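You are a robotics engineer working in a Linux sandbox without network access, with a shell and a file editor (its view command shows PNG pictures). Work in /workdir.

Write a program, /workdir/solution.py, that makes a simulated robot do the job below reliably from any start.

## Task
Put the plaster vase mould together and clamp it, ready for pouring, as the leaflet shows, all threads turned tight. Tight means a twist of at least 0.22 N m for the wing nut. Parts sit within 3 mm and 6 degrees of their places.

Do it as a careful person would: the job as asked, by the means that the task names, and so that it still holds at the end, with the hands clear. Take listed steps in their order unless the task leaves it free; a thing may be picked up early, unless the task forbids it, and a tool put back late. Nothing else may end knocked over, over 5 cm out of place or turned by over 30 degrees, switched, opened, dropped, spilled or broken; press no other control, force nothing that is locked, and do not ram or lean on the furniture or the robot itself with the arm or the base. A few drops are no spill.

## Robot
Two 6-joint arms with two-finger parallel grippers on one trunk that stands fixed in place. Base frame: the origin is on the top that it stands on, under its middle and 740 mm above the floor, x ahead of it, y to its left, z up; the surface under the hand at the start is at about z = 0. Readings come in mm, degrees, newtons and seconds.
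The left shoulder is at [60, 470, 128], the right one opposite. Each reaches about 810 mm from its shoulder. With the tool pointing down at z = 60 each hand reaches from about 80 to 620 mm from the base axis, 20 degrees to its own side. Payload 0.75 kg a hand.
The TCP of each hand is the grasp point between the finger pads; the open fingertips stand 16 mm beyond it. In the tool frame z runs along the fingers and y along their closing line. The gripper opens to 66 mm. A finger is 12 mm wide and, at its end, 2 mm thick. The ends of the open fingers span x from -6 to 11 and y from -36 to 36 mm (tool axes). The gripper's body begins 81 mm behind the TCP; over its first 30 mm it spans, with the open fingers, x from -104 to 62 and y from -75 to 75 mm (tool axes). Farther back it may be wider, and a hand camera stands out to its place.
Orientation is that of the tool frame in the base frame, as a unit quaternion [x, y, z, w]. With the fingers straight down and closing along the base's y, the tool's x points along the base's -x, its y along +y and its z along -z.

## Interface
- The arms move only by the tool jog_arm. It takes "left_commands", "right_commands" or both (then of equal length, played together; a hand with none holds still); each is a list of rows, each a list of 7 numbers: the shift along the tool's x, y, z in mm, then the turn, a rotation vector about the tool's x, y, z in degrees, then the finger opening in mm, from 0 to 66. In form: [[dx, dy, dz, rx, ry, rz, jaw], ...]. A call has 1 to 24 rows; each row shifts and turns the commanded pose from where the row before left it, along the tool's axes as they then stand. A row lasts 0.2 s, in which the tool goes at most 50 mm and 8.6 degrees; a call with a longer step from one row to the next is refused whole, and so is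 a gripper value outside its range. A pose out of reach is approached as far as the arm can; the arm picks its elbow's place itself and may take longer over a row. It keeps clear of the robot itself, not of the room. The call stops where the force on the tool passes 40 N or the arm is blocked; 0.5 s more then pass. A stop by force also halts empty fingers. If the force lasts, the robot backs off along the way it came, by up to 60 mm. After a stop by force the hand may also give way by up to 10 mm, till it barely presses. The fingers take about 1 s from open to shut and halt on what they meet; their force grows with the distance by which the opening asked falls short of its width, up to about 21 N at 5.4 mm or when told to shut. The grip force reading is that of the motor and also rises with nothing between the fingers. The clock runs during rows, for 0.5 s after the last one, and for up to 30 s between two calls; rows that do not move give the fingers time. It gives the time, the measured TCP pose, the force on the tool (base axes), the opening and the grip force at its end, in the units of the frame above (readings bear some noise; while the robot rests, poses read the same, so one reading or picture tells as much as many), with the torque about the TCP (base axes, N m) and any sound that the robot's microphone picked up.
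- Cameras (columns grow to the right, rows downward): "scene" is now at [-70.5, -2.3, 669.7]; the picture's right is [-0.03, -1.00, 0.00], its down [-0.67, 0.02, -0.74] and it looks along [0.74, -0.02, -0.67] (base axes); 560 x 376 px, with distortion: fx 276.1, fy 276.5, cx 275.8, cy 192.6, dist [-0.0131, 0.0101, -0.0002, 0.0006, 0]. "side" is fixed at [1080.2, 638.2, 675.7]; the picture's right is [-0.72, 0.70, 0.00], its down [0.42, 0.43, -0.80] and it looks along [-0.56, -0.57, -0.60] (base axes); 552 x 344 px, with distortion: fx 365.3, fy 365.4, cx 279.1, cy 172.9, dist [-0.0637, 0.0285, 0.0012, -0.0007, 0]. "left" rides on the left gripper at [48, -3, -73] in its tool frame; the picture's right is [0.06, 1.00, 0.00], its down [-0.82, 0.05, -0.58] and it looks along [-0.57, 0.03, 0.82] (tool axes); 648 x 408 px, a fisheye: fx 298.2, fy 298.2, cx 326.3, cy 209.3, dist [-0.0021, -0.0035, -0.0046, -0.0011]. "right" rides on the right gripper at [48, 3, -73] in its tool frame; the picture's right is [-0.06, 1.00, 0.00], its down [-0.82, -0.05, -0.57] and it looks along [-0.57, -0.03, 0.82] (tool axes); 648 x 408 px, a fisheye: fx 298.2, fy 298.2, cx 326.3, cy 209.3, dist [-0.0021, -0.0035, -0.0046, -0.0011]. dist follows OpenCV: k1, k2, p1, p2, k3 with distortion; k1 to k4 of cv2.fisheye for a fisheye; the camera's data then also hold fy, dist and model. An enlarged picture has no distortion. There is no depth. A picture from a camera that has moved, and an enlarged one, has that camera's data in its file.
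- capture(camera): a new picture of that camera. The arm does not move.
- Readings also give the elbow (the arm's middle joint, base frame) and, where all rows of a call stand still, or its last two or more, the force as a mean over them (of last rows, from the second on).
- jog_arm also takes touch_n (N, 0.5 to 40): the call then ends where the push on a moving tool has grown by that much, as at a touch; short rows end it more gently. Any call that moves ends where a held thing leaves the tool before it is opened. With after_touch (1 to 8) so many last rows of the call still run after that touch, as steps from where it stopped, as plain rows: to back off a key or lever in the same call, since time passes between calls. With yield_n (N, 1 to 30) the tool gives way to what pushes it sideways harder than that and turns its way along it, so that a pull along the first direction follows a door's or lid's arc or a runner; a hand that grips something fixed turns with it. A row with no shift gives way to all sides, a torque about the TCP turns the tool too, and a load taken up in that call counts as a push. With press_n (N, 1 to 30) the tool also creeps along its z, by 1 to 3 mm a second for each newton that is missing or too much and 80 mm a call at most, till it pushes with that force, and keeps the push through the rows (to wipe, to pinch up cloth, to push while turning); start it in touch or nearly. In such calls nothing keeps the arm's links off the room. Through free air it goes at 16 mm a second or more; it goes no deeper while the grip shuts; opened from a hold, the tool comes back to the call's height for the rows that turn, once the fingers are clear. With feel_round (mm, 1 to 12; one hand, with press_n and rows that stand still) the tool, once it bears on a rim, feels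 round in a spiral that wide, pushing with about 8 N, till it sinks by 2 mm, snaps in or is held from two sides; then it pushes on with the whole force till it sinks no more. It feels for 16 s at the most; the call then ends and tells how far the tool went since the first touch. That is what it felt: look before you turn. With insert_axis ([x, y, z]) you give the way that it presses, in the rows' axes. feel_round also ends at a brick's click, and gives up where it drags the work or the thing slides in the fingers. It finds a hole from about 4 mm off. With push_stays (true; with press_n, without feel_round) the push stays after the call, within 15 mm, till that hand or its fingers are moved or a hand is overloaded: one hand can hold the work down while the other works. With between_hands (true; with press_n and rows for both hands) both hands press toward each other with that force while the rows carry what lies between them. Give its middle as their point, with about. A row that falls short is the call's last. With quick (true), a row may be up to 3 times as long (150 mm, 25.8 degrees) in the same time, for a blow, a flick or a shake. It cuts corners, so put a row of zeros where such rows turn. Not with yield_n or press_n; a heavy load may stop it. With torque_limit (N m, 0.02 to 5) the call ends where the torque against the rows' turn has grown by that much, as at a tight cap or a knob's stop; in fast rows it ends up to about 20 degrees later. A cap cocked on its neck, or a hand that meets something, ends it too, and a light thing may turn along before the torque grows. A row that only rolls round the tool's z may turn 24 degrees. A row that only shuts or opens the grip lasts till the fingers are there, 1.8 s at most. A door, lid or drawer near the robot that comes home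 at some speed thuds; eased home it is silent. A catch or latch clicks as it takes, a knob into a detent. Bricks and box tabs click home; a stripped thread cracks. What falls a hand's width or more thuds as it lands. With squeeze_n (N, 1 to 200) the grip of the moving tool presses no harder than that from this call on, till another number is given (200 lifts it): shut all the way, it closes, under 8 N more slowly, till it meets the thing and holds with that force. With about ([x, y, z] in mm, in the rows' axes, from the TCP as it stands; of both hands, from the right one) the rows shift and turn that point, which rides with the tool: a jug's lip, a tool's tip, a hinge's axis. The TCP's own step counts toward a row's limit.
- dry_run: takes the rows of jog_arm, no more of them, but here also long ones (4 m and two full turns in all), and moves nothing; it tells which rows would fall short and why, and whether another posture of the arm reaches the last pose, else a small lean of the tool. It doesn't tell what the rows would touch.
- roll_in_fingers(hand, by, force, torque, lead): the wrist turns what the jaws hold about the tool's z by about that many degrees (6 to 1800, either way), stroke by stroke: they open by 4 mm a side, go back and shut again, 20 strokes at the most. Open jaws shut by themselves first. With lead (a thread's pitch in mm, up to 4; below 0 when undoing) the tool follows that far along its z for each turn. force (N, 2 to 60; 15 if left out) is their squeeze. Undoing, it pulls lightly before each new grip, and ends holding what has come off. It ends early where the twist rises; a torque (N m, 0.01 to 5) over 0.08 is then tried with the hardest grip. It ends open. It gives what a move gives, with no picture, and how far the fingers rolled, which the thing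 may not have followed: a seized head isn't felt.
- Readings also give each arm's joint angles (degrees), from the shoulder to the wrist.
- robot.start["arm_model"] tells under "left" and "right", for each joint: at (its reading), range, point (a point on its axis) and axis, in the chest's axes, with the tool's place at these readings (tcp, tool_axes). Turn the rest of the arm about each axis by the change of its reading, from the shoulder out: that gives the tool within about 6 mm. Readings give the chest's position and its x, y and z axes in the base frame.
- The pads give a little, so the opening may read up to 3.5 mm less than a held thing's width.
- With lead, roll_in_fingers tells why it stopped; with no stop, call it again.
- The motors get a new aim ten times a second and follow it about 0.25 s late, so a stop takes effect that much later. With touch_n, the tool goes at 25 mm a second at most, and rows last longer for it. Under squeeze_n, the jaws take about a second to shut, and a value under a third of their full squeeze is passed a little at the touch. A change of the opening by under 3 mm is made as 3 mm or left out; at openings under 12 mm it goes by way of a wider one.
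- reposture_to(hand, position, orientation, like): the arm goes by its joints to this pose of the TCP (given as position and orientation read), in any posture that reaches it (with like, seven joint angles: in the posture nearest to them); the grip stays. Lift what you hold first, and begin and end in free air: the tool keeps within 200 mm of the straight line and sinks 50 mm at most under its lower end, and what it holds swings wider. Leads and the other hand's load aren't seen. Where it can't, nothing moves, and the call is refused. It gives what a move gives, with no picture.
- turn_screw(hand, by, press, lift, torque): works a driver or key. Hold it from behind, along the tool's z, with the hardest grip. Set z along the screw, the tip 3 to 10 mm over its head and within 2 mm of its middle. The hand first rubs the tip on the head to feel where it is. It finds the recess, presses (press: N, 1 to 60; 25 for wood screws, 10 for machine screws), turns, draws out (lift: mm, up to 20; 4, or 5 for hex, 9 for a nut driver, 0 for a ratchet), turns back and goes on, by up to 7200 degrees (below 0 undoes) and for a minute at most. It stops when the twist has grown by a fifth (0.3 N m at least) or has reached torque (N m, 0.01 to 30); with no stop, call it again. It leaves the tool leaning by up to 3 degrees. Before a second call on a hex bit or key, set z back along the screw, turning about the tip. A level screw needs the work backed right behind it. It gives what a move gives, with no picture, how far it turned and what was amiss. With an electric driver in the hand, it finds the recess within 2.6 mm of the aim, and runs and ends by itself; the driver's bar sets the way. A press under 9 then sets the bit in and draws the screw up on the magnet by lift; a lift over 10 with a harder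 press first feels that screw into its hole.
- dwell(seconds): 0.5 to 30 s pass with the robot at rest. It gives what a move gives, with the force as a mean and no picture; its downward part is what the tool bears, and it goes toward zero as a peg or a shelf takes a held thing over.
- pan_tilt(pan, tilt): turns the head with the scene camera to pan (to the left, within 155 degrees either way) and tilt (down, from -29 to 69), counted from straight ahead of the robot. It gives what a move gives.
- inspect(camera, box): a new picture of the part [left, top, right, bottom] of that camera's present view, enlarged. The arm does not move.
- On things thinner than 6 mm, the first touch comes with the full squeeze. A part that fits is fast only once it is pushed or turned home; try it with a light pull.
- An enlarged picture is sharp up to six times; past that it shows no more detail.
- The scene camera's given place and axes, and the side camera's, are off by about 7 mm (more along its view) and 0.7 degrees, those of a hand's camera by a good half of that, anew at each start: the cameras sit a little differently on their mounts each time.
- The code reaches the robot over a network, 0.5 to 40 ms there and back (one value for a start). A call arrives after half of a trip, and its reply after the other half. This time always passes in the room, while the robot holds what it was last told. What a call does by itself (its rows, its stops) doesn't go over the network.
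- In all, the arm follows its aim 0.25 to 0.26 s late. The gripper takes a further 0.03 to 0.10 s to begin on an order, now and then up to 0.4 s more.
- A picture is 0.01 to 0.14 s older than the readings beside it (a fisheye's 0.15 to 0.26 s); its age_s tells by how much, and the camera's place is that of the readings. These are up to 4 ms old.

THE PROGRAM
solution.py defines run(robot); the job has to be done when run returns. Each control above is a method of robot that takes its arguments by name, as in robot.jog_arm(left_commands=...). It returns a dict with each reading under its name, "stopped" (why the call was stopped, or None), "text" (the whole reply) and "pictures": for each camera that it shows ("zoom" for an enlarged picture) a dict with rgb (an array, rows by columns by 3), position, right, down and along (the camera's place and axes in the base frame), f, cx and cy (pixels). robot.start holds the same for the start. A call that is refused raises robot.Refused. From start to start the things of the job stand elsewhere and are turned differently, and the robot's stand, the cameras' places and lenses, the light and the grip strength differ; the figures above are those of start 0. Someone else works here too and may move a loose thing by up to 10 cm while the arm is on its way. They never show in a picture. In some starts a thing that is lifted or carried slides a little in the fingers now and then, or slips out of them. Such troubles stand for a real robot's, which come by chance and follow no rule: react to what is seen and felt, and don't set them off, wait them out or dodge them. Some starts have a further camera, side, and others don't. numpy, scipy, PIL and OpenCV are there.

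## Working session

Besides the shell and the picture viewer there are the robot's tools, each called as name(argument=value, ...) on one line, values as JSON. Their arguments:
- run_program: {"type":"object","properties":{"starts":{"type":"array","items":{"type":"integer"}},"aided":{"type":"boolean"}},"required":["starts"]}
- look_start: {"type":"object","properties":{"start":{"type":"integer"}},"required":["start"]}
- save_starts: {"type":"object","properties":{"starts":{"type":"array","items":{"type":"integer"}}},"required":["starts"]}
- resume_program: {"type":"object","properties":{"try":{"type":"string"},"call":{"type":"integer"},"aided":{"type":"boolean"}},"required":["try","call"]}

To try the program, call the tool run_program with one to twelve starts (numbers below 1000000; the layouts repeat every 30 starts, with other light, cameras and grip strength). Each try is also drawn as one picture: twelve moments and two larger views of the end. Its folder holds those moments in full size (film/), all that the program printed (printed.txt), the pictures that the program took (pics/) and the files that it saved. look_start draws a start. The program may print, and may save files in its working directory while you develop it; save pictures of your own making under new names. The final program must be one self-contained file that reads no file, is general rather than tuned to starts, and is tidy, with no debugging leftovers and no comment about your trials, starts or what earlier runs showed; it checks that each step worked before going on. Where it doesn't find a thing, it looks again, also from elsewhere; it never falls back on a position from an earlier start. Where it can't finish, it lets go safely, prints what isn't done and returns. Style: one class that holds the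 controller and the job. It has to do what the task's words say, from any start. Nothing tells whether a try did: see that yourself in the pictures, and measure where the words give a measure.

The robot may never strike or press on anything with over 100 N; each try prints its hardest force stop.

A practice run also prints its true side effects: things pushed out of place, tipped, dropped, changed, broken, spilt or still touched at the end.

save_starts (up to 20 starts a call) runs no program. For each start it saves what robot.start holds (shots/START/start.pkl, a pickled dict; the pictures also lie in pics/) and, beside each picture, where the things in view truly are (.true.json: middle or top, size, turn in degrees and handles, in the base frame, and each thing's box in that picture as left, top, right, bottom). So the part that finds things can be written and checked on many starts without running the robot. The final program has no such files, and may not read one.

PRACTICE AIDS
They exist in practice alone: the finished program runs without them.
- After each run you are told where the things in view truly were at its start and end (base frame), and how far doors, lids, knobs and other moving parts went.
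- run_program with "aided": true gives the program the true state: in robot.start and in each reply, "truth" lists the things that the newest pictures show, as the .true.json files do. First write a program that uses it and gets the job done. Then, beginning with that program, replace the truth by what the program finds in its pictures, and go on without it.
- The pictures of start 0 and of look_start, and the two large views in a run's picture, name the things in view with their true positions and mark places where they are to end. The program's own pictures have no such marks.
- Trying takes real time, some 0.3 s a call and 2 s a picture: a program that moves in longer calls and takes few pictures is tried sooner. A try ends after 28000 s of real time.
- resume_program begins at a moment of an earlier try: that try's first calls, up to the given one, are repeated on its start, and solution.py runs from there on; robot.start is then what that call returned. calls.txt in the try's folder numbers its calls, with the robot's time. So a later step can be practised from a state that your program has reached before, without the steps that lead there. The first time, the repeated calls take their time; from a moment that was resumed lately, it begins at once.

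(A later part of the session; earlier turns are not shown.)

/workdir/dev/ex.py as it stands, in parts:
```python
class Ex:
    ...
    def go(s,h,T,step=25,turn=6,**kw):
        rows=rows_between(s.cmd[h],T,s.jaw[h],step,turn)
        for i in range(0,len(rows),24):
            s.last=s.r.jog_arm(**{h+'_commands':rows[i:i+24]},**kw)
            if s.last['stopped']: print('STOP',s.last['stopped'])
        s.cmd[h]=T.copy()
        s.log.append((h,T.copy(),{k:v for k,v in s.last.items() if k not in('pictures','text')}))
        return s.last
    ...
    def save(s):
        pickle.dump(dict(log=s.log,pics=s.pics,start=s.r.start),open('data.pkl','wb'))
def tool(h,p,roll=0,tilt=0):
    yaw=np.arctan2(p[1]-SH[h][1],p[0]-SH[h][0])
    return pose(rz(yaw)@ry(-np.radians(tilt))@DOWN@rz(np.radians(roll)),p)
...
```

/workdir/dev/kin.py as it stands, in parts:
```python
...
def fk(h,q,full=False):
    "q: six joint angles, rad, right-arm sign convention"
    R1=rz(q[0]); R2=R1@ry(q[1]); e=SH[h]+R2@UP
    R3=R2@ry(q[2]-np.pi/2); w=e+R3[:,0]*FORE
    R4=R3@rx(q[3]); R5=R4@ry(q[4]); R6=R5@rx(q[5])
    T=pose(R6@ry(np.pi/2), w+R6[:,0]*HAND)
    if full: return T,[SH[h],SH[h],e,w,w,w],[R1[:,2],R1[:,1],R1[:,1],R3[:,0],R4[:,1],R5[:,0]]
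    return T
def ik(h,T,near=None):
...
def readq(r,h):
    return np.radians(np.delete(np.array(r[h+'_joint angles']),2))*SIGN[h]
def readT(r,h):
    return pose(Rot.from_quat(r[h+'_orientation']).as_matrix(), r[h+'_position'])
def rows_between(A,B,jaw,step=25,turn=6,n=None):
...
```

View /workdir/view/side.png

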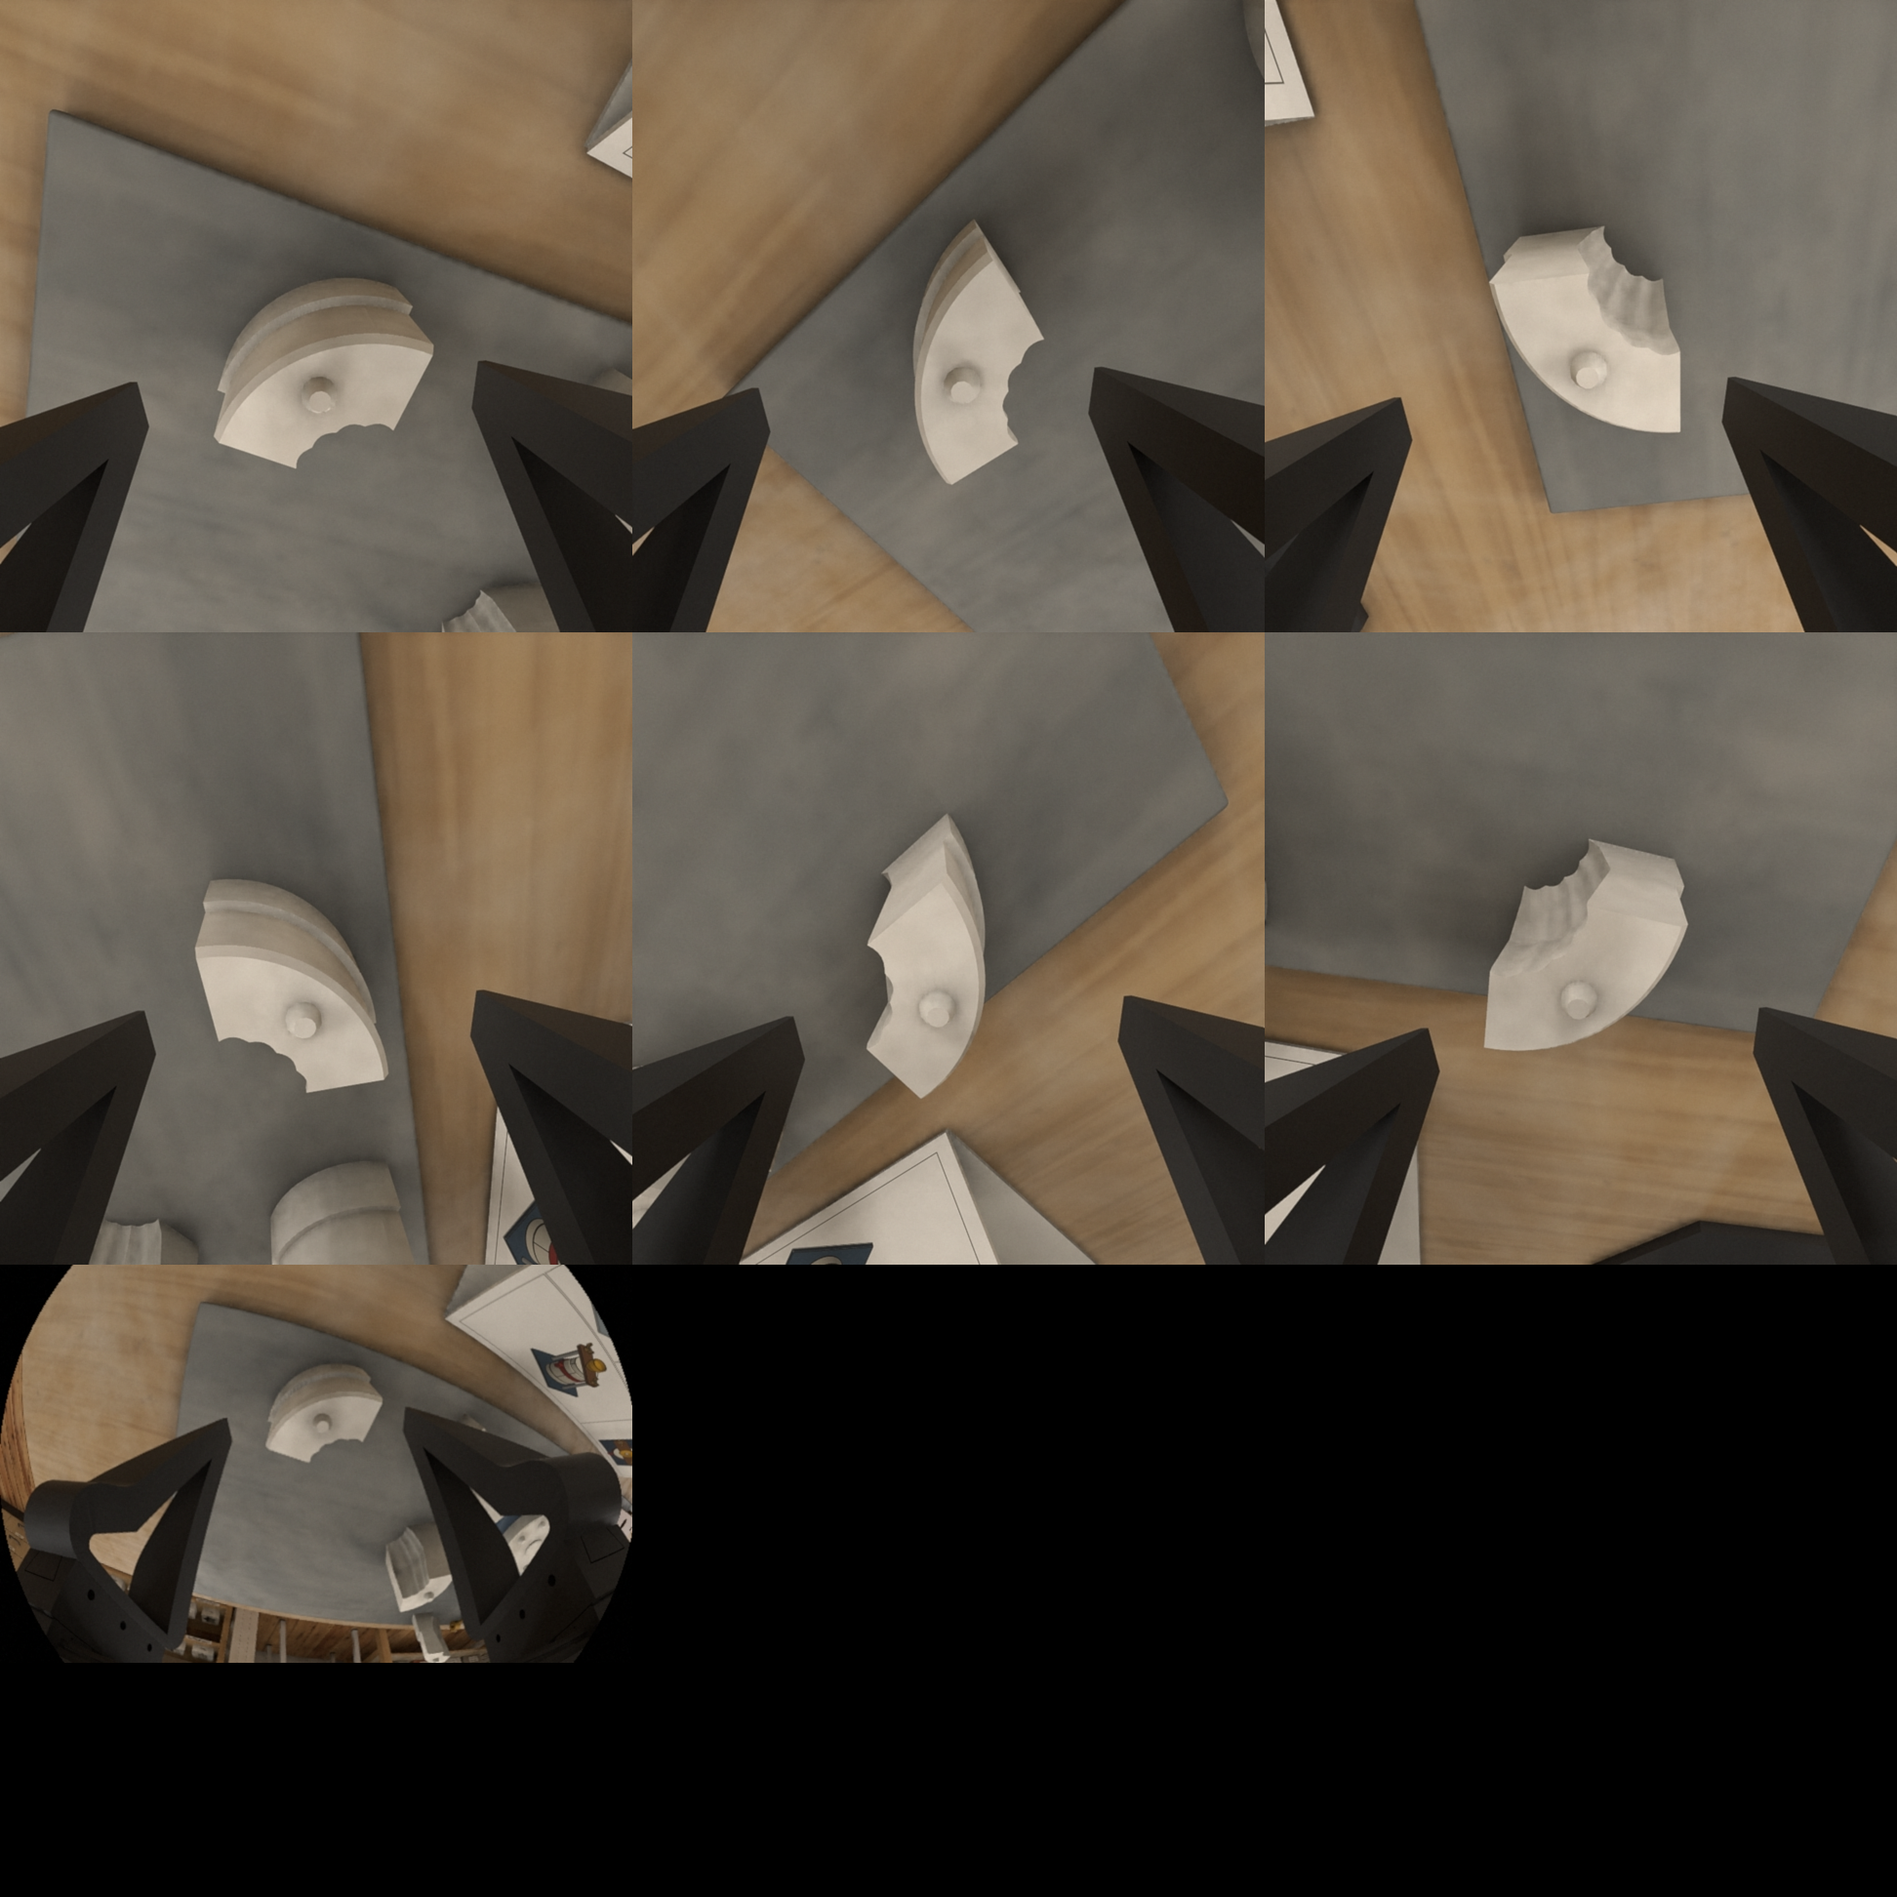

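View /workdir/view/base.png

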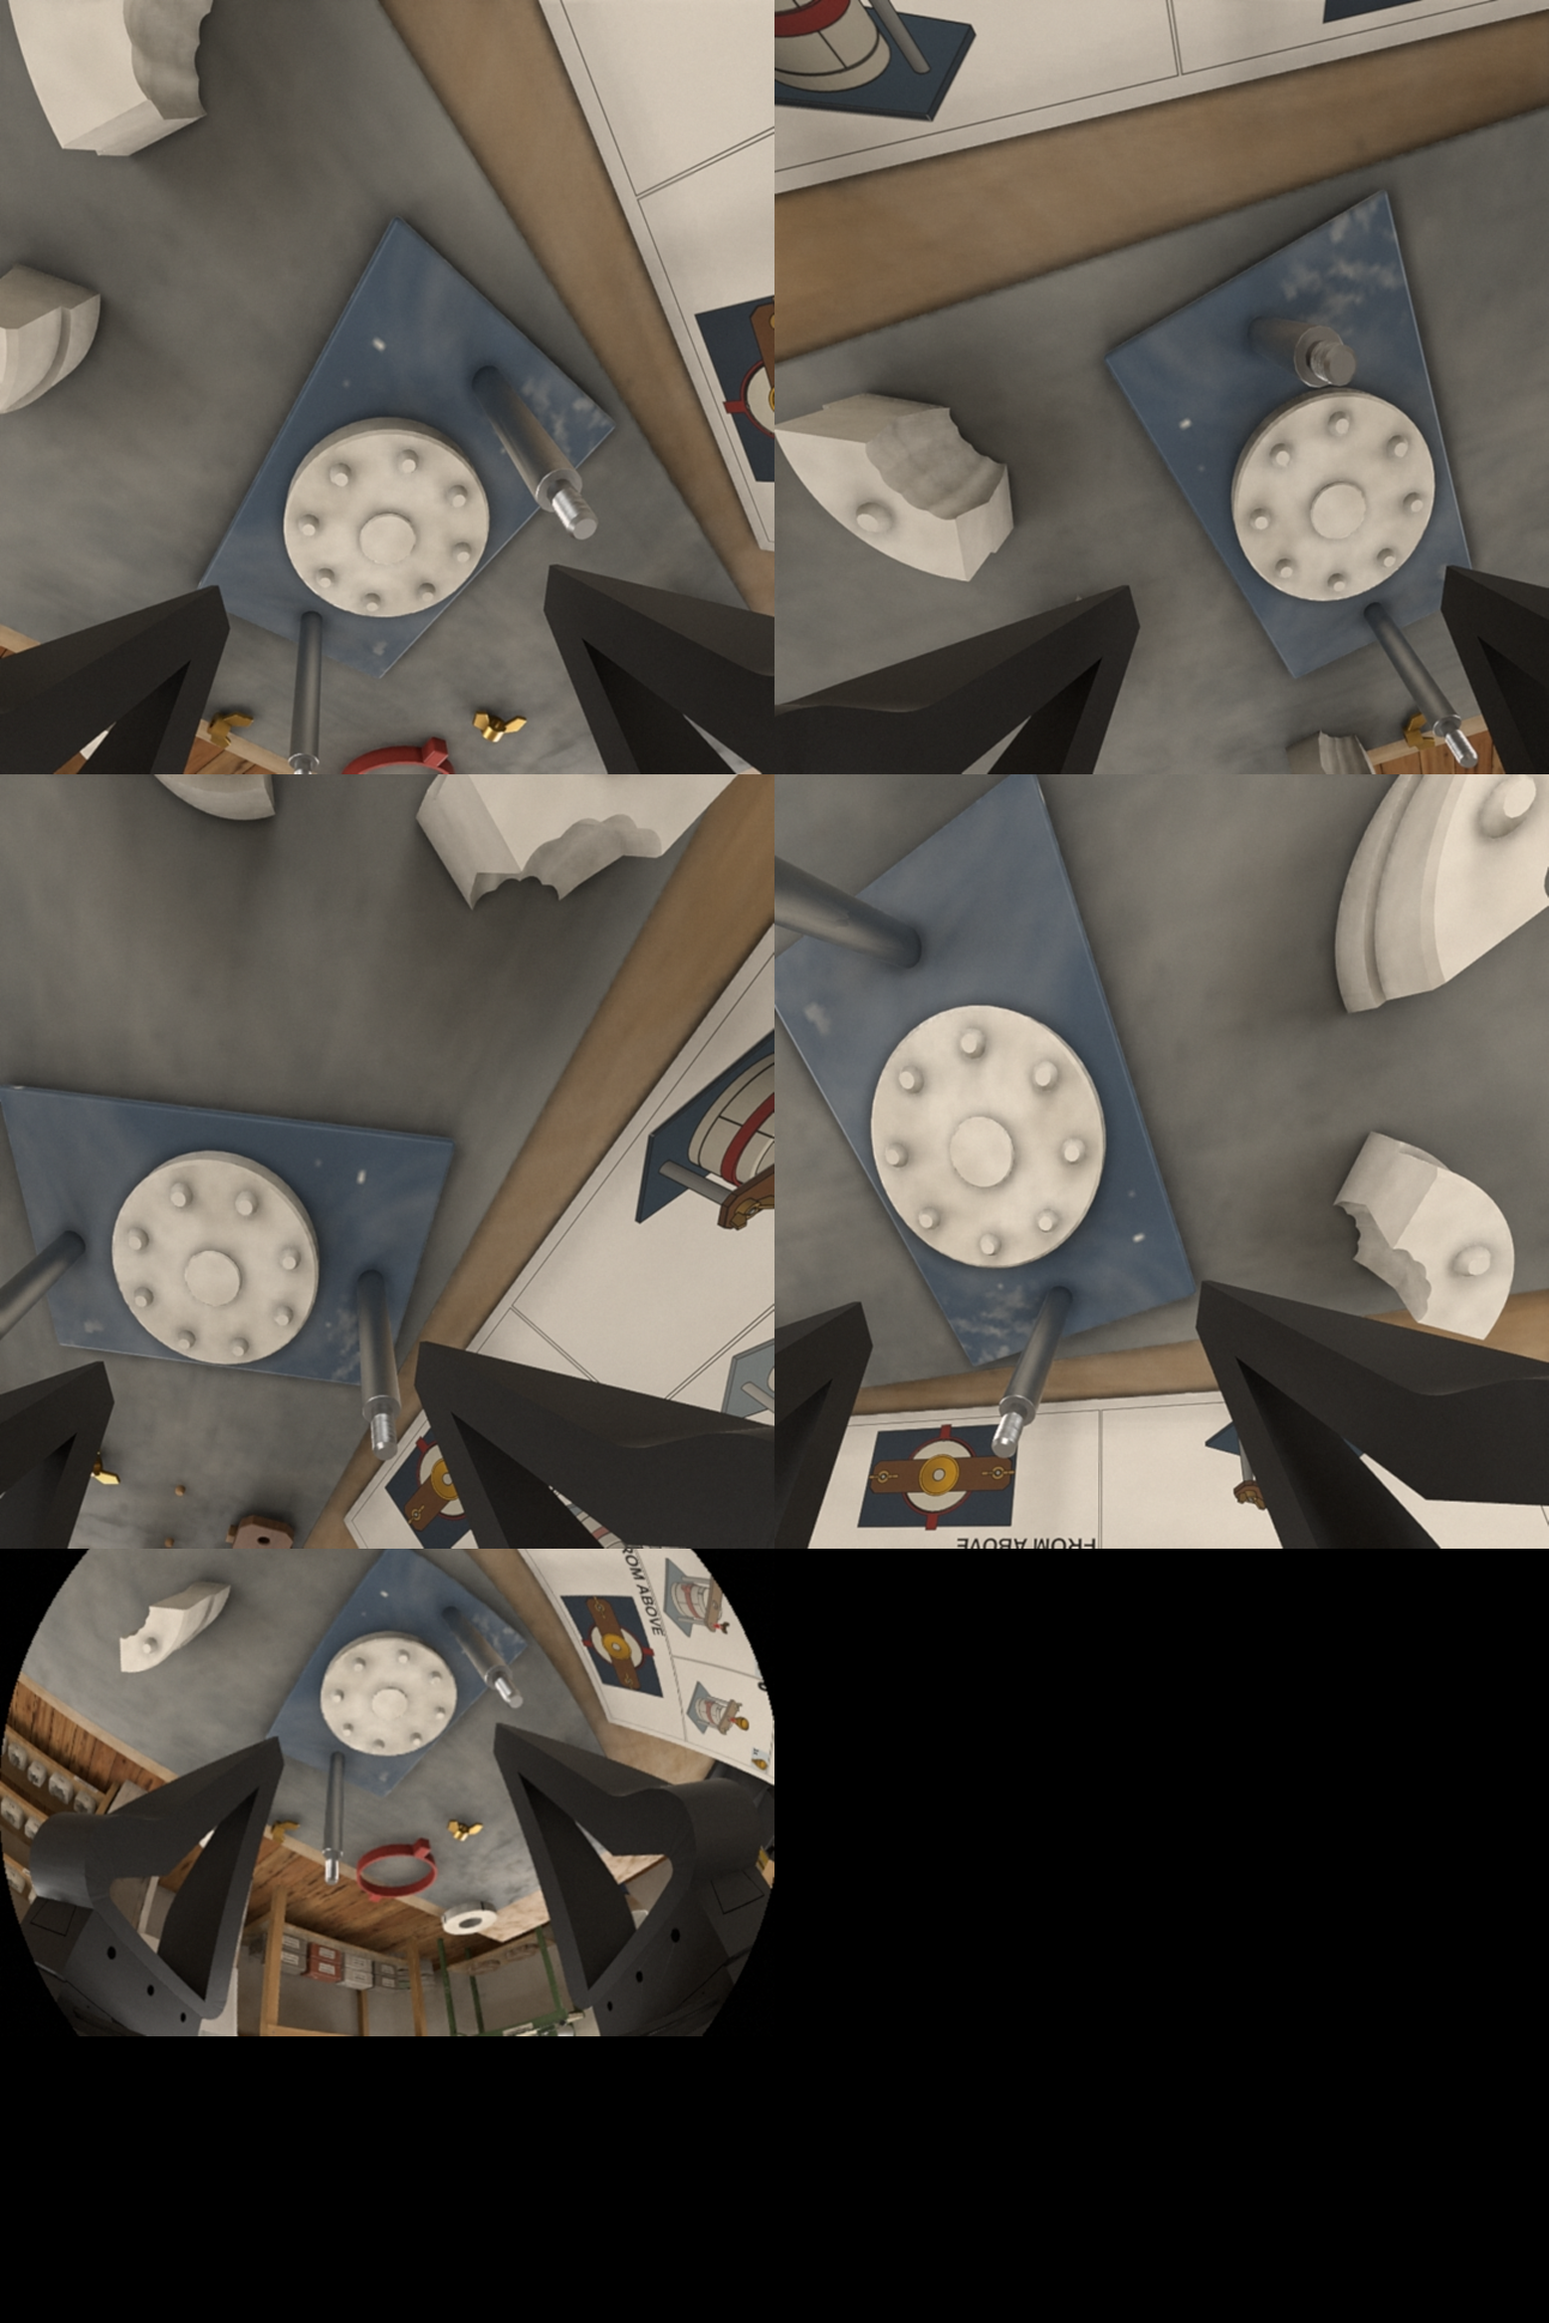

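View /workdir/view/rest.png

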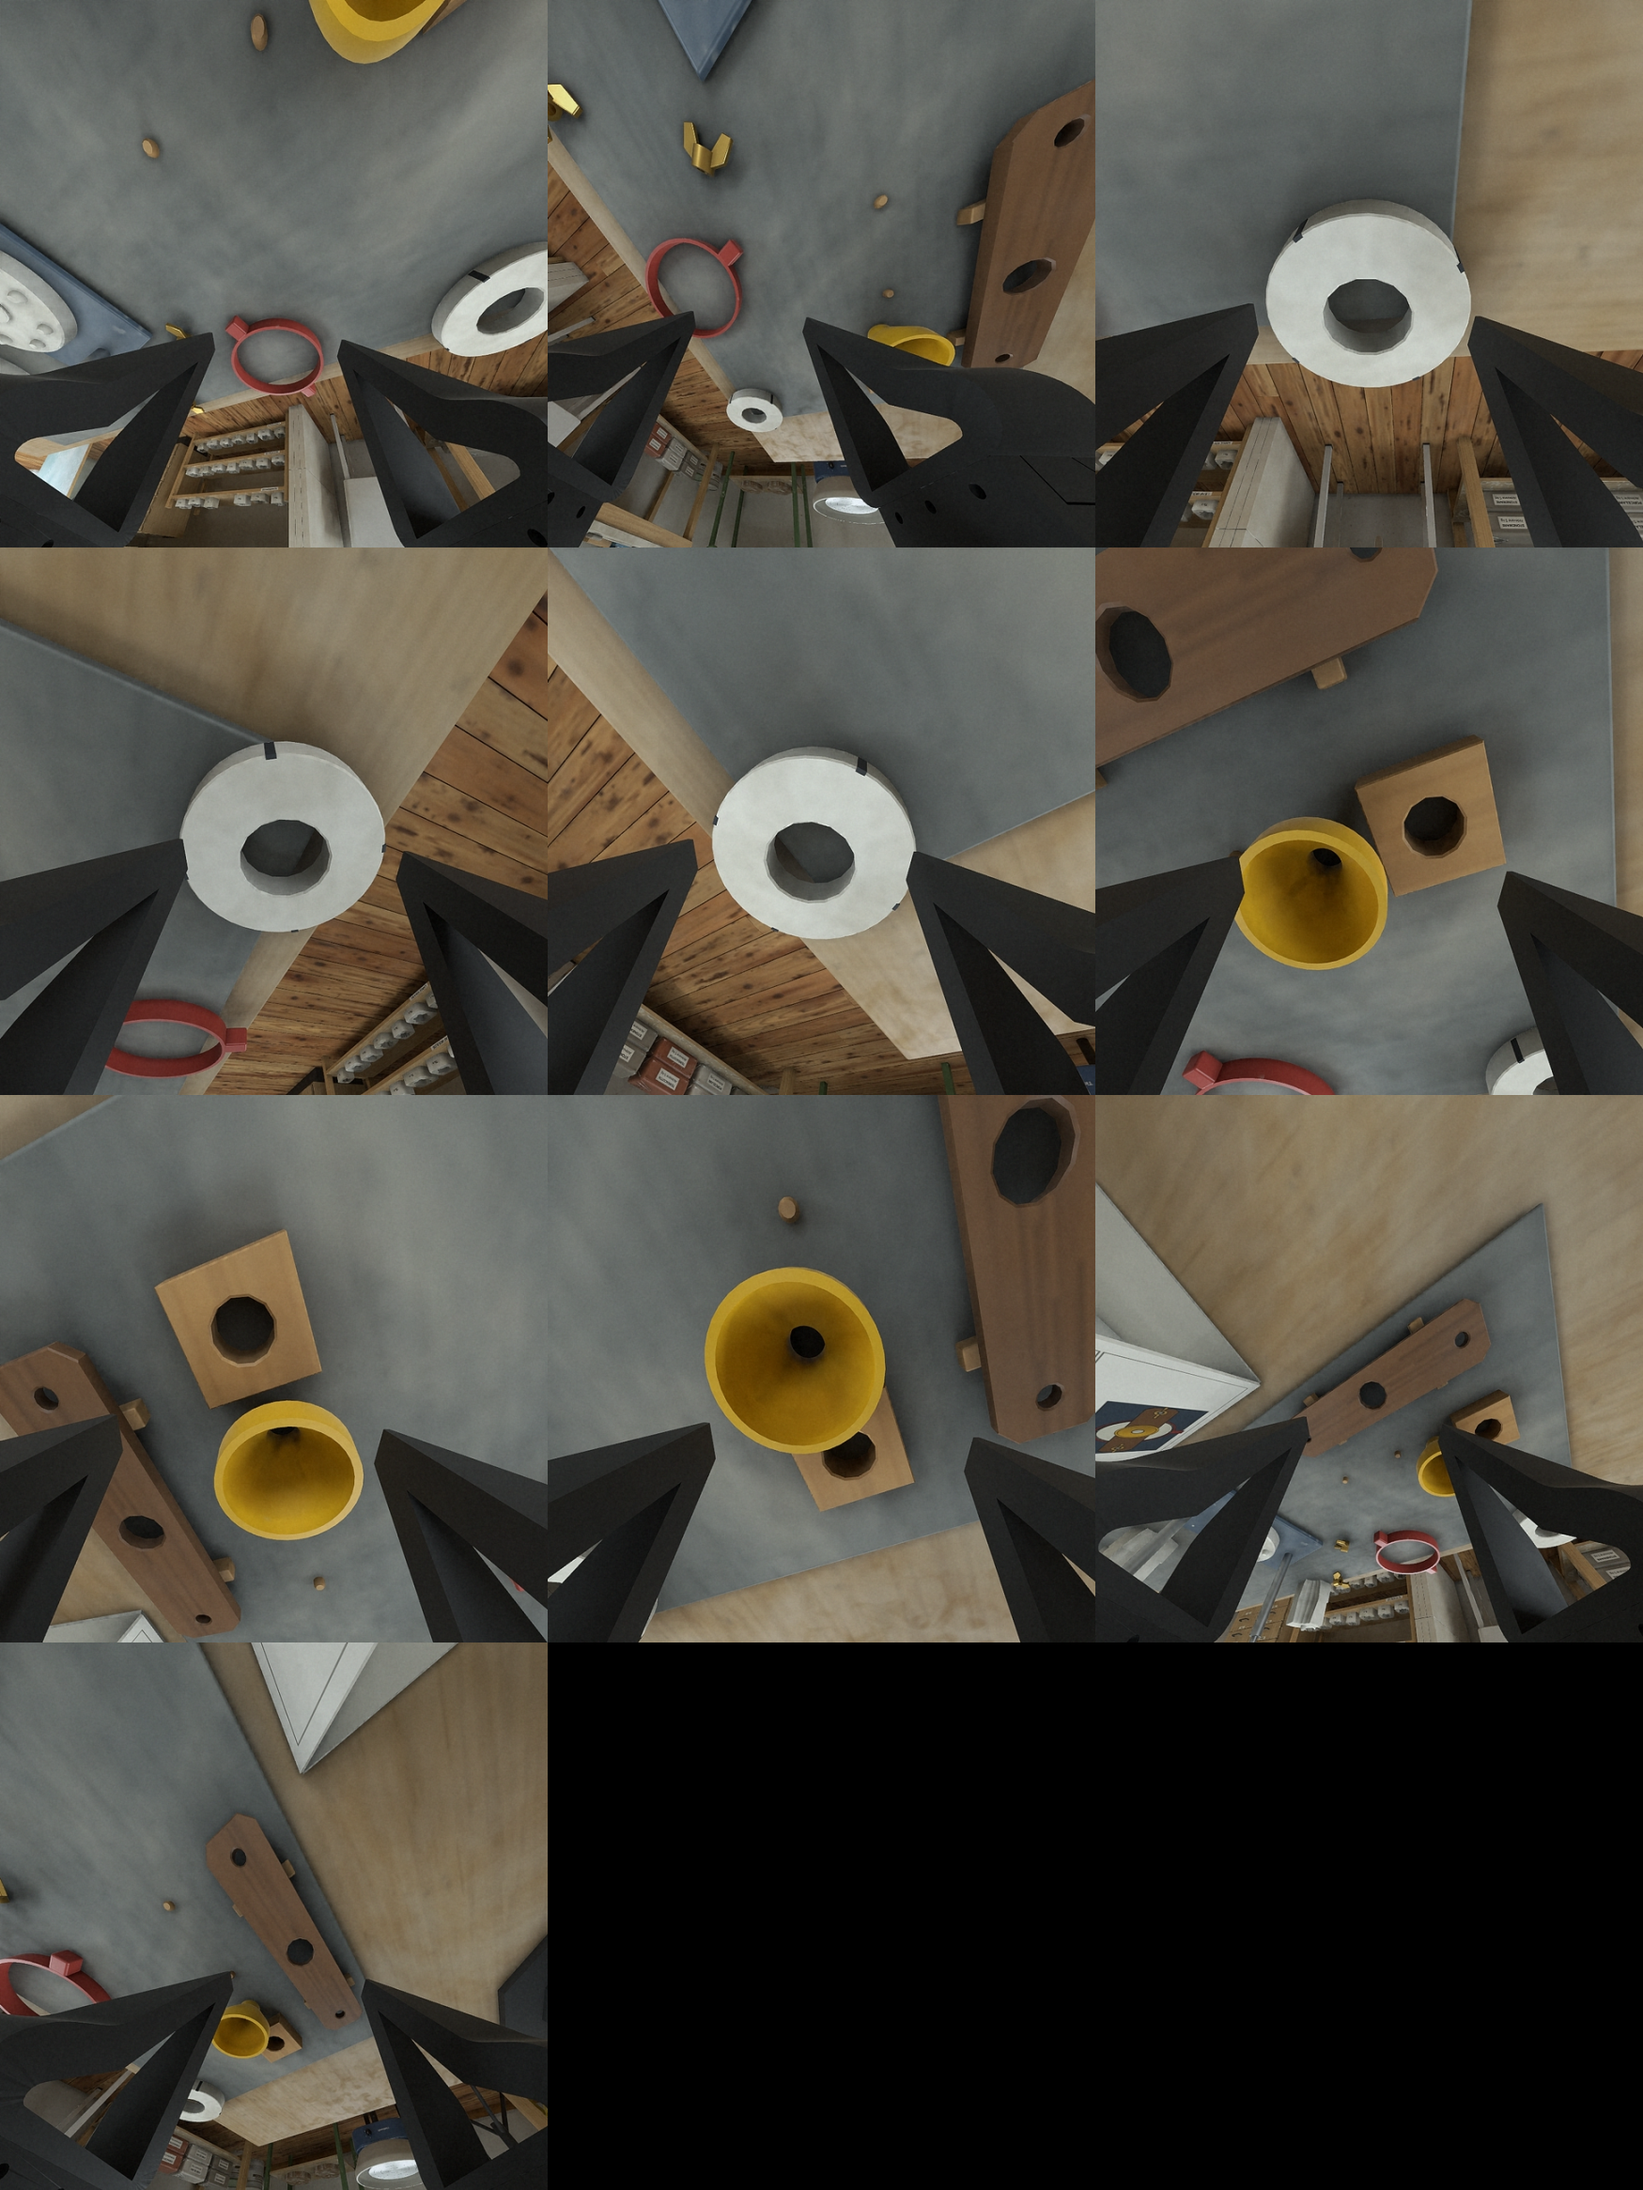

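```bash
cd /workdir; cat > /tmp/a.py <<'E'
import sys,glob; sys.path.insert(0,'/workdir/dev'); sys.path.insert(0,'tools')
from kin import *
d=pickle.load(open('runs/007_start0/data.pkl','rb'))
prev={}
for i,(h,T,r) in enumerate(d['log']):
    qc=ik(h,T); q=ik(h,readT(r,h),readq(r,h)); qc=ik(h,T,q)
    if h in prev and (i<34 or i>72):
        print(h[0],i,'dcmd',np.degrees(qc-prev[h][0]).round(1),'dq',np.degrees(q-prev[h][1]).round(1),'err',np.degrees(qc-q))
    prev[h]=(qc,q)
E
python3 /tmp/a.py
```

```text
r 2 dcmd [ 1.6  0.9 -1.   0.   0.1 61.6] dq [ 1.2 -0.1  0.4 -0.  -0.9 60.3] err [ 0.54  0.39  0.74 -0.16 -1.79  1.55]
r 3 dcmd [-0.   1.8 -2.  -0.   0.2 60. ] dq [ 0.3  2.1 -1.9 -0.2  0.2 60.5] err [ 0.22  0.14  0.58  0.07 -1.78  1.04]
r 4 dcmd [  -3.2   -1.8    2.    -0.    -0.2 -183.2] dq [  -2.8   -0.7    1.     0.1   -0.  -182.2] err [-0.1  -0.98  1.62 -0.04 -1.98  0.1 ]
r 5 dcmd [  0.    1.8  -2.    0.    0.2 -60. ] dq [ -0.1   1.   -1.1  -0.    0.  -59.9] err [ 0.05 -0.15  0.71 -0.01 -1.78  0.04]
r 6 dcmd [  1.2   0.9  -1.    0.    0.1 -48.8] dq [  0.8   0.7  -1.2   0.    0.5 -49. ] err [ 0.5  -0.04  0.92 -0.05 -2.19  0.32]
r 7 dcmd [  0.3  -5.1 -12.    0.   17.1 170.3] dq [  0.6  -3.8 -12.2  -0.1  16.5 169.3] err [ 0.24 -1.32  1.13  0.08 -1.59  1.37]
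r 8 dcmd [ 25.6  28.4 -31.7   0.  -11.7  -0. ] dq [ 25.7  26.8 -30.6   0.2 -11.4   1.1] err [ 0.18  0.36 -0.03 -0.13 -1.87  0.26]
r 9 dcmd [ 1.1  1.1 -1.7 -0.3  0.6 61.1] dq [ 1.1  2.  -2.9 -0.3  0.7 60.2] err [ 0.12 -0.55  1.14 -0.09 -1.95  1.18]
r 10 dcmd [  -2.1    0.     0.     0.6    0.  -122.2] dq [  -1.8    0.2   -0.2    0.7    0.  -121.3] err [-0.23 -0.77  1.32 -0.23 -1.99  0.25]
r 11 dcmd [  0.    2.2  -3.5  -0.    1.2 -60. ] dq [ -0.1   1.9  -3.2  -0.2   1.1 -59.8] err [-0.11 -0.45  1.1  -0.02 -1.81  0.11]
r 12 dcmd [-18.1 -14.4  19.9  -0.3   9.5 121.1] dq [-18.2 -13.5  19.3  -0.5   9.1 120.1] err [ 0.02 -1.42  1.7   0.16 -1.4   1.07]
r 13 dcmd [-0.  -0.2 -0.  -0.1 -0.1  0.2] dq [ 0.  -0.1 -0.   0.1  0.4  0.3] err [-0.05 -1.58  1.68 -0.01 -1.91  1.01]
r 14 dcmd [-1.   2.1 -1.3  2.4 -1.5 -1.3] dq [-1.   0.9 -0.5  2.1 -1.7 -0.6] err [-0.07 -0.36  0.81  0.28 -1.7   0.28]
r 15 dcmd [  3.1 -12.7  21.3   1.9 -10.6   0.3] dq [  2.3 -11.6  19.2   1.9  -9.7   0. ] err [ 0.7  -1.48  2.83  0.32 -2.65  0.6 ]
r 16 dcmd [ -1.3  11.1 -20.1  -5.2  11.7   1.8] dq [ -0.3   9.7 -18.   -4.7  10.8   2. ] err [-0.34 -0.08  0.69 -0.17 -1.66  0.37]
r 17 dcmd [-2.   0.5  0.3  2.7 -1.2 -2. ] dq [-2.1  0.7 -0.1  2.1 -1.  -1.4] err [-0.28 -0.22  1.14  0.34 -1.94 -0.22]
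r 18 dcmd [ 4.3 -4.4  5.5 -4.7  1.1  6.2] dq [ 4.  -3.2  5.1 -4.3  0.4  5.3] err [-0.04 -1.37  1.59 -0.11 -1.18  0.7 ]
r 19 dcmd [-2.4  2.7 -4.8  2.  -0.2 -3.5] dq [-2.2  1.4 -3.5  1.7  0.  -3.2] err [-0.19 -0.17  0.33  0.16 -1.39  0.36]
r 20 dcmd [-1.   5.3 -7.2  1.7  5.4  1.5] dq [-0.8  5.2 -7.   1.6  5.2  1.1] err [-0.36 -0.09  0.1   0.26 -1.2   0.73]
r 21 dcmd [ -2.2   7.3 -11.8   6.3   1.9  -1.6] dq [ -2.3   7.1 -11.8   6.2   1.9  -0.9] err [-0.28  0.02  0.04  0.39 -1.13  0.03]
r 22 dcmd [  3.3 -12.7  19.4  -7.4  -7.6  -1.4] dq [  3.1 -11.1  17.5  -6.8  -7.   -1.2] err [-0.11 -1.57  1.93 -0.18 -1.74 -0.1 ]
r 23 dcmd [-2.  -0.2 -2.2  1.4  3.8 -2. ] dq [-1.8 -0.3 -0.7  1.1  3.1 -2.2] err [-0.31 -1.38  0.42  0.07 -1.04  0.02]
r 24 dcmd [ -3.4  12.2 -16.9  11.7   4.9   2. ] dq [ -3.5  11.3 -17.5  11.5   5.3   1.3] err [-0.2  -0.56  1.06  0.31 -1.51  0.71]
r 25 dcmd [  3.8 -11.   16.9 -11.7  -7.1  -0.5] dq [  3.2  -9.5  15.5 -11.2  -6.5  -0.5] err [ 0.42 -2.04  2.49 -0.25 -2.11  0.77]
r 26 dcmd [ 2.2  1.4 -1.1  0.2 -0.5 -0.5] dq [ 2.2 -0.1  0.1 -0.2 -0.5 -0.2] err [ 0.35 -0.58  1.24  0.21 -2.16  0.46]
r 27 dcmd [ 7.5 -6.6  6.6 -9.4 -1.8 19.7] dq [ 7.6 -5.5  5.2 -8.8 -1.8 19. ] err [ 0.26 -1.71  2.65 -0.41 -2.13  1.12]
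r 28 dcmd [ -8.4   5.8  -5.    8.7   1.8 -17.9] dq [ -8.    4.4  -3.5   8.1   1.6 -16.9] err [-0.12 -0.38  1.22  0.25 -1.91  0.19]
r 29 dcmd [-2.3  0.   1.8  2.1 -1.  -1.4] dq [-2.3  0.   1.1  2.  -1.1 -1.5] err [-0.09 -0.39  1.94  0.31 -1.87  0.3 ]
r 30 dcmd [-5.  -6.5  2.6  5.1 -0.5 -3.4] dq [-5.  -5.4  2.4  5.3 -0.4 -3.3] err [-0.12 -1.54  2.14  0.15 -1.93  0.11]
r 31 dcmd [ 7.6  5.  -2.4 -7.8  0.7  4.6] dq [ 7.2  3.8 -1.2 -7.3  0.6  3.6] err [ 0.34 -0.3   0.98 -0.29 -1.86  1.05]
r 32 dcmd [-1.2  2.3 -5.6 -1.2  4.9  0.8] dq [-0.8  2.6 -5.6 -1.3  4.4  0.8] err [-0.1  -0.57  1.   -0.25 -1.34  1.08]
r 33 dcmd [-2.3  4.1 -3.6  9.5 -2.1 -9. ] dq [-2.   3.7 -3.   8.7 -2.1 -7.9] err [-0.41 -0.15  0.35  0.6  -1.37 -0.07]
r 73 dcmd [-18.3 -24.8  22.8   1.2  -2.9  -3.4] dq [-18.5 -23.7  21.4   1.2  -2.6  -3.1] err [ 0.03 -1.94  2.89  0.01 -1.99  0.77]
l 74 dcmd [-13.4  36.1 -33.6  -0.   -2.5   0. ] dq [-13.1  35.9 -33.1  -0.1  -2.2   0.1] err [-0.39 -0.85  1.17  0.11 -1.73 -0.06]
l 75 dcmd [  0.    2.   10.1   0.  -12.   -0. ] dq [ -0.    1.4  10.3  -0.  -12.4   0. ] err [-0.38 -0.23  0.93  0.11 -1.39 -0.07]
l 76 dcmd [ 3.9 -7.9 -0.1  0.   8.  -0. ] dq [ 3.3 -6.3  0.5  0.2  7.6  0.1] err [ 0.22 -1.78  0.36 -0.12 -1.   -0.22]
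l 77 dcmd [  5.5  -5.4  17.5  -0.  -12.1   0. ] dq [  5.4  -5.3  16.   -0.  -11.   -0. ] err [ 0.31 -1.83  1.86 -0.09 -2.06 -0.21]
l 78 dcmd [ 1.1  1.  -1.5  0.   0.6 61.1] dq [ 1.  -0.3  0.5  0.  -0.7 60.5] err [ 0.35 -0.61 -0.15 -0.11 -0.77  0.35]
l 79 dcmd [-0.   1.9 -3.1 -0.   1.2 60. ] dq [ 0.1  1.8 -3.8  0.   1.8 59.7] err [ 0.23 -0.51  0.55 -0.13 -1.41  0.59]
l 80 dcmd [  -2.1   -1.9    3.1   -0.    -1.2 -182.1] dq [  -1.5   -1.1    3.3   -0.2   -1.5 -180.6] err [-0.39 -1.3   0.37  0.06 -1.1  -0.91]
l 81 dcmd [  0.    1.9  -3.1   0.    1.2 -60. ] dq [ -0.2   0.7  -2.4   0.3   0.9 -60.5] err [-0.13 -0.03 -0.37 -0.23 -0.84 -0.43]
l 82 dcmd [ -4.4   2.5 -12.8   0.   10.3 121. ] dq [ -4.1   2.6 -13.   -0.3  10.4 120.4] err [-0.41 -0.18 -0.19  0.03 -0.93  0.23]
l 83 dcmd [  2.8  -0.4   5.1   0.  -14.7   0. ] dq [  2.4  -0.    4.    0.1 -14.2   0.2] err [-0.06 -0.55  0.86 -0.04 -1.4  -0.02]
l 84 dcmd [ -1.1   2.2  -3.6   0.2   1.4 -91.2] dq [ -1.    1.7  -2.4   0.1   0.8 -90.7] err [-0.25 -0.11 -0.37  0.06 -0.78 -0.46]
l 85 dcmd [21.4  0.5  5.  -0.2 -5.5 91.2] dq [20.8  0.2  5.   0.1 -5.7 90.1] err [ 0.3   0.14 -0.33 -0.21 -0.61  0.63]
l 86 dcmd [ 2.4  2.7 -4.7 -0.5  1.9 62.6] dq [ 2.3  3.1 -5.  -0.4  2.6 62.9] err [ 0.42 -0.26 -0.01 -0.28 -1.31  0.35]
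l 87 dcmd [  -4.9    0.     0.     0.9    0.  -125.1] dq [  -4.2    0.1   -0.2    0.6   -0.1 -124.3] err [-0.25 -0.33  0.21  0.07 -1.22 -0.53]
l 88 dcmd [ -2.6 -13.4   7.8  -0.5  15.6  62.6] dq [ -2.6 -12.4   7.7  -0.4  14.8  61.5] err [-0.25 -1.33  0.24 -0.03 -0.42  0.51]
l 89 dcmd [ -8.9 -11.9  27.1   0.  -15.1  -0. ] dq [ -9.2 -11.8  25.7   0.1 -13.7   0.4] err [-0.   -1.48  1.58 -0.09 -1.88  0.09]
l 90 dcmd [ 1.5  1.8 -2.4  0.   0.7 91.5] dq [ 1.2  0.2 -0.6 -0.1 -0.1 91. ] err [ 0.32  0.07 -0.23 -0.01 -1.08  0.51]
l 91 dcmd [  -2.9    0.     0.    -0.     0.  -182.9] dq [  -2.1    0.1   -0.3   -0.1    0.1 -181.6] err [-0.49 -0.02  0.04  0.1  -1.16 -0.83]
l 92 dcmd [-11.5  -9.7   8.6   0.    1.1  91.5] dq [-11.9  -8.8   7.7   0.1   1.3  89.9] err [-0.09 -0.99  0.93 -0.03 -1.28  0.7 ]
l 93 dcmd [ -1.6   1.8  -2.2  -0.    0.4 -91.6] dq [ -1.6   0.6  -1.1   0.1   0.1 -90.7] err [-0.16  0.25 -0.23 -0.08 -0.99 -0.27]
```

```bash
cd /workdir; cat >> dev/kin.py <<'E'
def jac(h,q):
    T,P,A=fk(h,q,True)
    return np.array([np.r_[np.cross(a,T[:3,3]-p),a] for p,a in zip(P,A)]).T
def torq(r,h):
    q=ik(h,readT(r,h),readq(r,h)); J=jac(h,q)
    return J[:3].T@np.array(r.get(h+'_mean force',r[h+'_wrist_force']))/1000+J[3:].T@np.array(r[h+'_moment'])
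E
cat dev/kin.py dev/ex.py > solution.py; cat >> solution.py <<'E'
def run(robot):
    e=Ex(robot); rng=np.random.default_rng(0); h='right'
    T0=tool(h,[400,-220,150]); e.go(h,T0); q0=ik(h,T0)
    def st(tag,qc):
        r=e.go(h,fk(h,qc)); q=ik(h,readT(r,h),qc)
        print(tag,np.degrees(qc-q0),np.degrees(q-q0),torq(r,h),r[h+'_position'],r['clock'])
    for j,s in ((0,.12),(1,.25),(2,.25),(4,.15)):
        qc=q0.copy()
        for sg,n in ((1,8),(-1,14),(1,6)):
            for i in range(n):
                qc[j]+=np.radians(sg*s); st(j,qc)
    D=np.radians([.35,.75,.8,.25,.35,.45])
    for mode,seq in (('A',[1.2,-1.1,1.,-.9,.8,-.7,.6,-.5,0]),('B',[1.3,1.3,-1.15,-1.15,1.,1.,-.85,-.85,.7,.7,-.55,-.55,0]),('C',[2,-1.8,1.6,-1.5,1.4,-1.3,1.2,-1.1,1.,-.9,.8,-.7,.6,-.5,.4,0])):
        for i in range(10):
            e.go(h,fk(h,q0+np.radians(rng.normal(size=6)*1.5)))
            rows=[];P=e.cmd[h]
            for a in seq:
                Q=fk(h,q0+a*D*np.array([1,1,-1,1,1,1])); rows+=rows_between(P,Q,66,n=1); P=Q
            r=robot.jog_arm(right_commands=rows); e.cmd[h]=P
            print(mode,np.degrees(ik(h,readT(r,h),q0)-q0),torq(r,h),np.array(r[h+'_position'])-T0[:3,3])
    e.save()
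E
```

```text
(no output)
```

run_program(starts=[0])

```text
start 0: the program ran to its end; ended at 194 s after 173 calls; force stops 0; side effects: none; picture: runs/008_start0/film.png
truly, at the start (base frame, mm): mould base middle [413.0, -26.0, 81.0], turned -169.0 degrees; plaster mould side middle [348.0, -193.0, 50.0], turned -71.0 degrees; plaster mould side middle [460.0, -187.0, 50.0], turned 72.0 degrees; plaster mould side middle [609.0, -62.0, 50.0], turned -32.0 degrees; plaster mould side middle [342.0, -330.0, 50.0], turned -138.0 degrees; mould hoop middle [585.0, 166.0, 20.0], turned 107.0 degrees; plaster mould collar middle [606.0, 372.0, 21.0], turned 30.0 degrees; wooden yoke middle [331.0, 257.0, 29.0], turned 91.0 degrees; slip funnel middle [416.0, 286.0, 39.0], turned 37.0 degrees; wing nut middle [611.0, 8.0, 21.0], turned -176.0 degrees; wing nut middle [473.0, 158.0, 21.0], turned -59.0 degrees; vase mould leaflet middle [166.0, -44.0, 133.0], turned 87.0 degrees; mould ware board middle [460.0, -11.0, 16.0], turned 91.0 degrees
truly, at the end (base frame, mm): mould base middle [413.0, -26.0, 81.0], turned -169.0 degrees; plaster mould side middle [348.0, -193.0, 50.0], turned -71.0 degrees; plaster mould side middle [460.0, -187.0, 50.0], turned 72.0 degrees; plaster mould side middle [609.0, -62.0, 50.0], turned -32.0 degrees; plaster mould side middle [342.0, -330.0, 50.0], turned -138.0 degrees; mould hoop middle [585.0, 166.0, 20.0], turned 107.0 degrees; plaster mould collar middle [606.0, 372.0, 21.0], turned 30.0 degrees; wooden yoke middle [331.0, 257.0, 29.0], turned 91.0 degrees; slip funnel middle [416.0, 286.0, 39.0], turned 37.0 degrees; wing nut middle [611.0, 8.0, 21.0], turned -176.0 degrees; wing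 nut middle [473.0, 158.0, 21.0], turned -59.0 degrees; mould ware board middle [460.0, -11.0, 16.0], turned 91.0 degrees; vase mould leaflet middle [166.0, -44.0, 133.0], turned 87.0 degrees
-2.9   0.14 -1.76  0.12] [-0.8  0.4 -1.9]
A [-0.07  0.9  -0.95 -0.05  1.75 -0.57] [ 0.1   0.35 -0.59 -0.05 -0.56 -0.08] [-0.8 -1.5 -1.7]
A [-0.09  0.77 -0.97  0.13  1.73 -0.62] [-0.49  0.46 -1.52 -0.23 -1.44 -0.01] [-1.  -1.  -0.6]
A [-0.22  0.81 -1.11  0.17  1.93 -0.53] [-0.22  0.96  2.11 -0.04  0.99 -0.02] [-0.6 -1.7 -0.2]
A [-0.21  1.   -1.01  0.02  1.93 -0.5 ] [-0.46  0.08 -1.12 -0.12 -0.91  0.02] [-0.6 -2.3 -2.1]
A [-0.08  0.92 -0.88  0.02  1.88 -0.59] [-0.01  1.26  0.5  -0.   -0.31 -0.03] [-1.5 -1.8 -2.2]
A [-0.3   0.77 -0.94  0.24  1.66 -0.85] [ 0.07 -0.19 -2.01  0.12 -1.33 -0.  ] [-0.2 -1.9 -0.8]
B [-0.1   0.51 -0.78 -0.02  1.72 -0.6 ] [-0.05  0.67  1.16 -0.14  0.42  0.  ] [-1.4 -2.   0.3]
B [-0.01  0.43 -0.79  0.03  1.55 -0.41] [ 0.39  0.16 -0.55  0.28 -0.41  0.07] [-1.4 -1.   0.9]
B [-0.03  0.29 -0.64 -0.16  1.72 -0.5 ] [-0.52  0.52  0.15 -0.15 -0.1   0.04] [-2.  -2.4  1.2]
B [-0.06  0.24 -0.61  0.06  1.31 -0.57] [-0.13 -0.56 -1.67  0.02 -0.88 -0.01] [-1.3 -1.2  1.4]
B [-0.24  0.51 -0.83  0.02  1.51 -0.64] [-0.09 -0.21 -1.17  0.02 -0.72  0.01] [-0.1 -2.2  0.5]
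B [-0.29  0.32 -0.65  0.2   1.7  -0.83] [-0.51  0.24 -0.03 -0.21 -0.08 -0.06] [-1.5 -2.9  1. ]
B [ 0.04  0.43 -0.63 -0.05  1.54 -0.45] [-0.07  0.26 -1.08  0.03 -0.88  0.01] [-2.  -1.3  0.1]
B [-0.02  0.4  -0.71  0.03  1.5  -0.53] [-0.35  0.62  0.84 -0.08  0.25  0.01] [-1.5 -1.2  0.7]
B [-0.2   0.23 -0.5   0.21  1.29 -0.63] [-0.11  0.08 -1.9  -0.05 -1.38 -0.05] [-1.3 -1.9  0.9]
B [-0.16 -0.09 -0.42 -0.05  1.5  -0.66] [0.31 0.45 1.57 0.08 0.84 0.01] [-1.9 -3.1  2.9]
C [-0.16  0.3  -0.38  0.02  1.64 -0.56] [ 0.11  1.22  2.1   0.09  0.83 -0.  ] [-2.5 -3.2 -0.2]
C [-0.27  0.4  -0.33  0.24  1.42 -0.71] [-0.08  0.99  0.21  0.05 -0.4  -0.02] [-2.  -2.9 -1.2]
C [-0.04  0.29 -0.75 -0.01  1.55 -0.54] [-0.25 -0.14 -0.92 -0.16 -0.61  0.09] [-1.4 -1.4  1.8]
C [-0.16  0.09 -0.45  0.14  1.52 -0.47] [0.37 0.2  0.71 0.13 0.45 0.06] [-2.2 -2.5  1.7]
C [-0.27  0.34 -0.84  0.17  1.76 -0.8 ] [ 0.1   0.15 -1.3   0.09 -0.98 -0.05] [-1.  -2.5  1.8]
C [-0.04  0.41 -0.71  0.06  1.61 -0.44] [-0.24  0.9   0.82 -0.09  0.07 -0.02] [-1.8 -1.4  0.7]
C [-0.1   0.31 -0.75  0.06  1.38 -0.61] [ 0.16 -0.52 -2.15  0.01 -1.25  0.06] [-0.8 -1.2  1.6]
C [-0.21  0.1  -0.53  0.06  1.37 -0.73] [ 0.02 -0.18 -0.51  0.05 -0.32 -0.02] [-1.1 -2.5  2. ]
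C [-0.21  0.55 -1.    0.05  2.12 -0.61] [ 0.19 -0.1  -0.55  0.1  -0.3  -0.04] [-1.4 -2.7  1.2]
C [-0.18  0.24 -0.27  0.13  1.2  -0.71] [-0.23  0.77 -0.03 -0.06 -0.41 -0.05] [-1.8 -2.4 -0.3]
```

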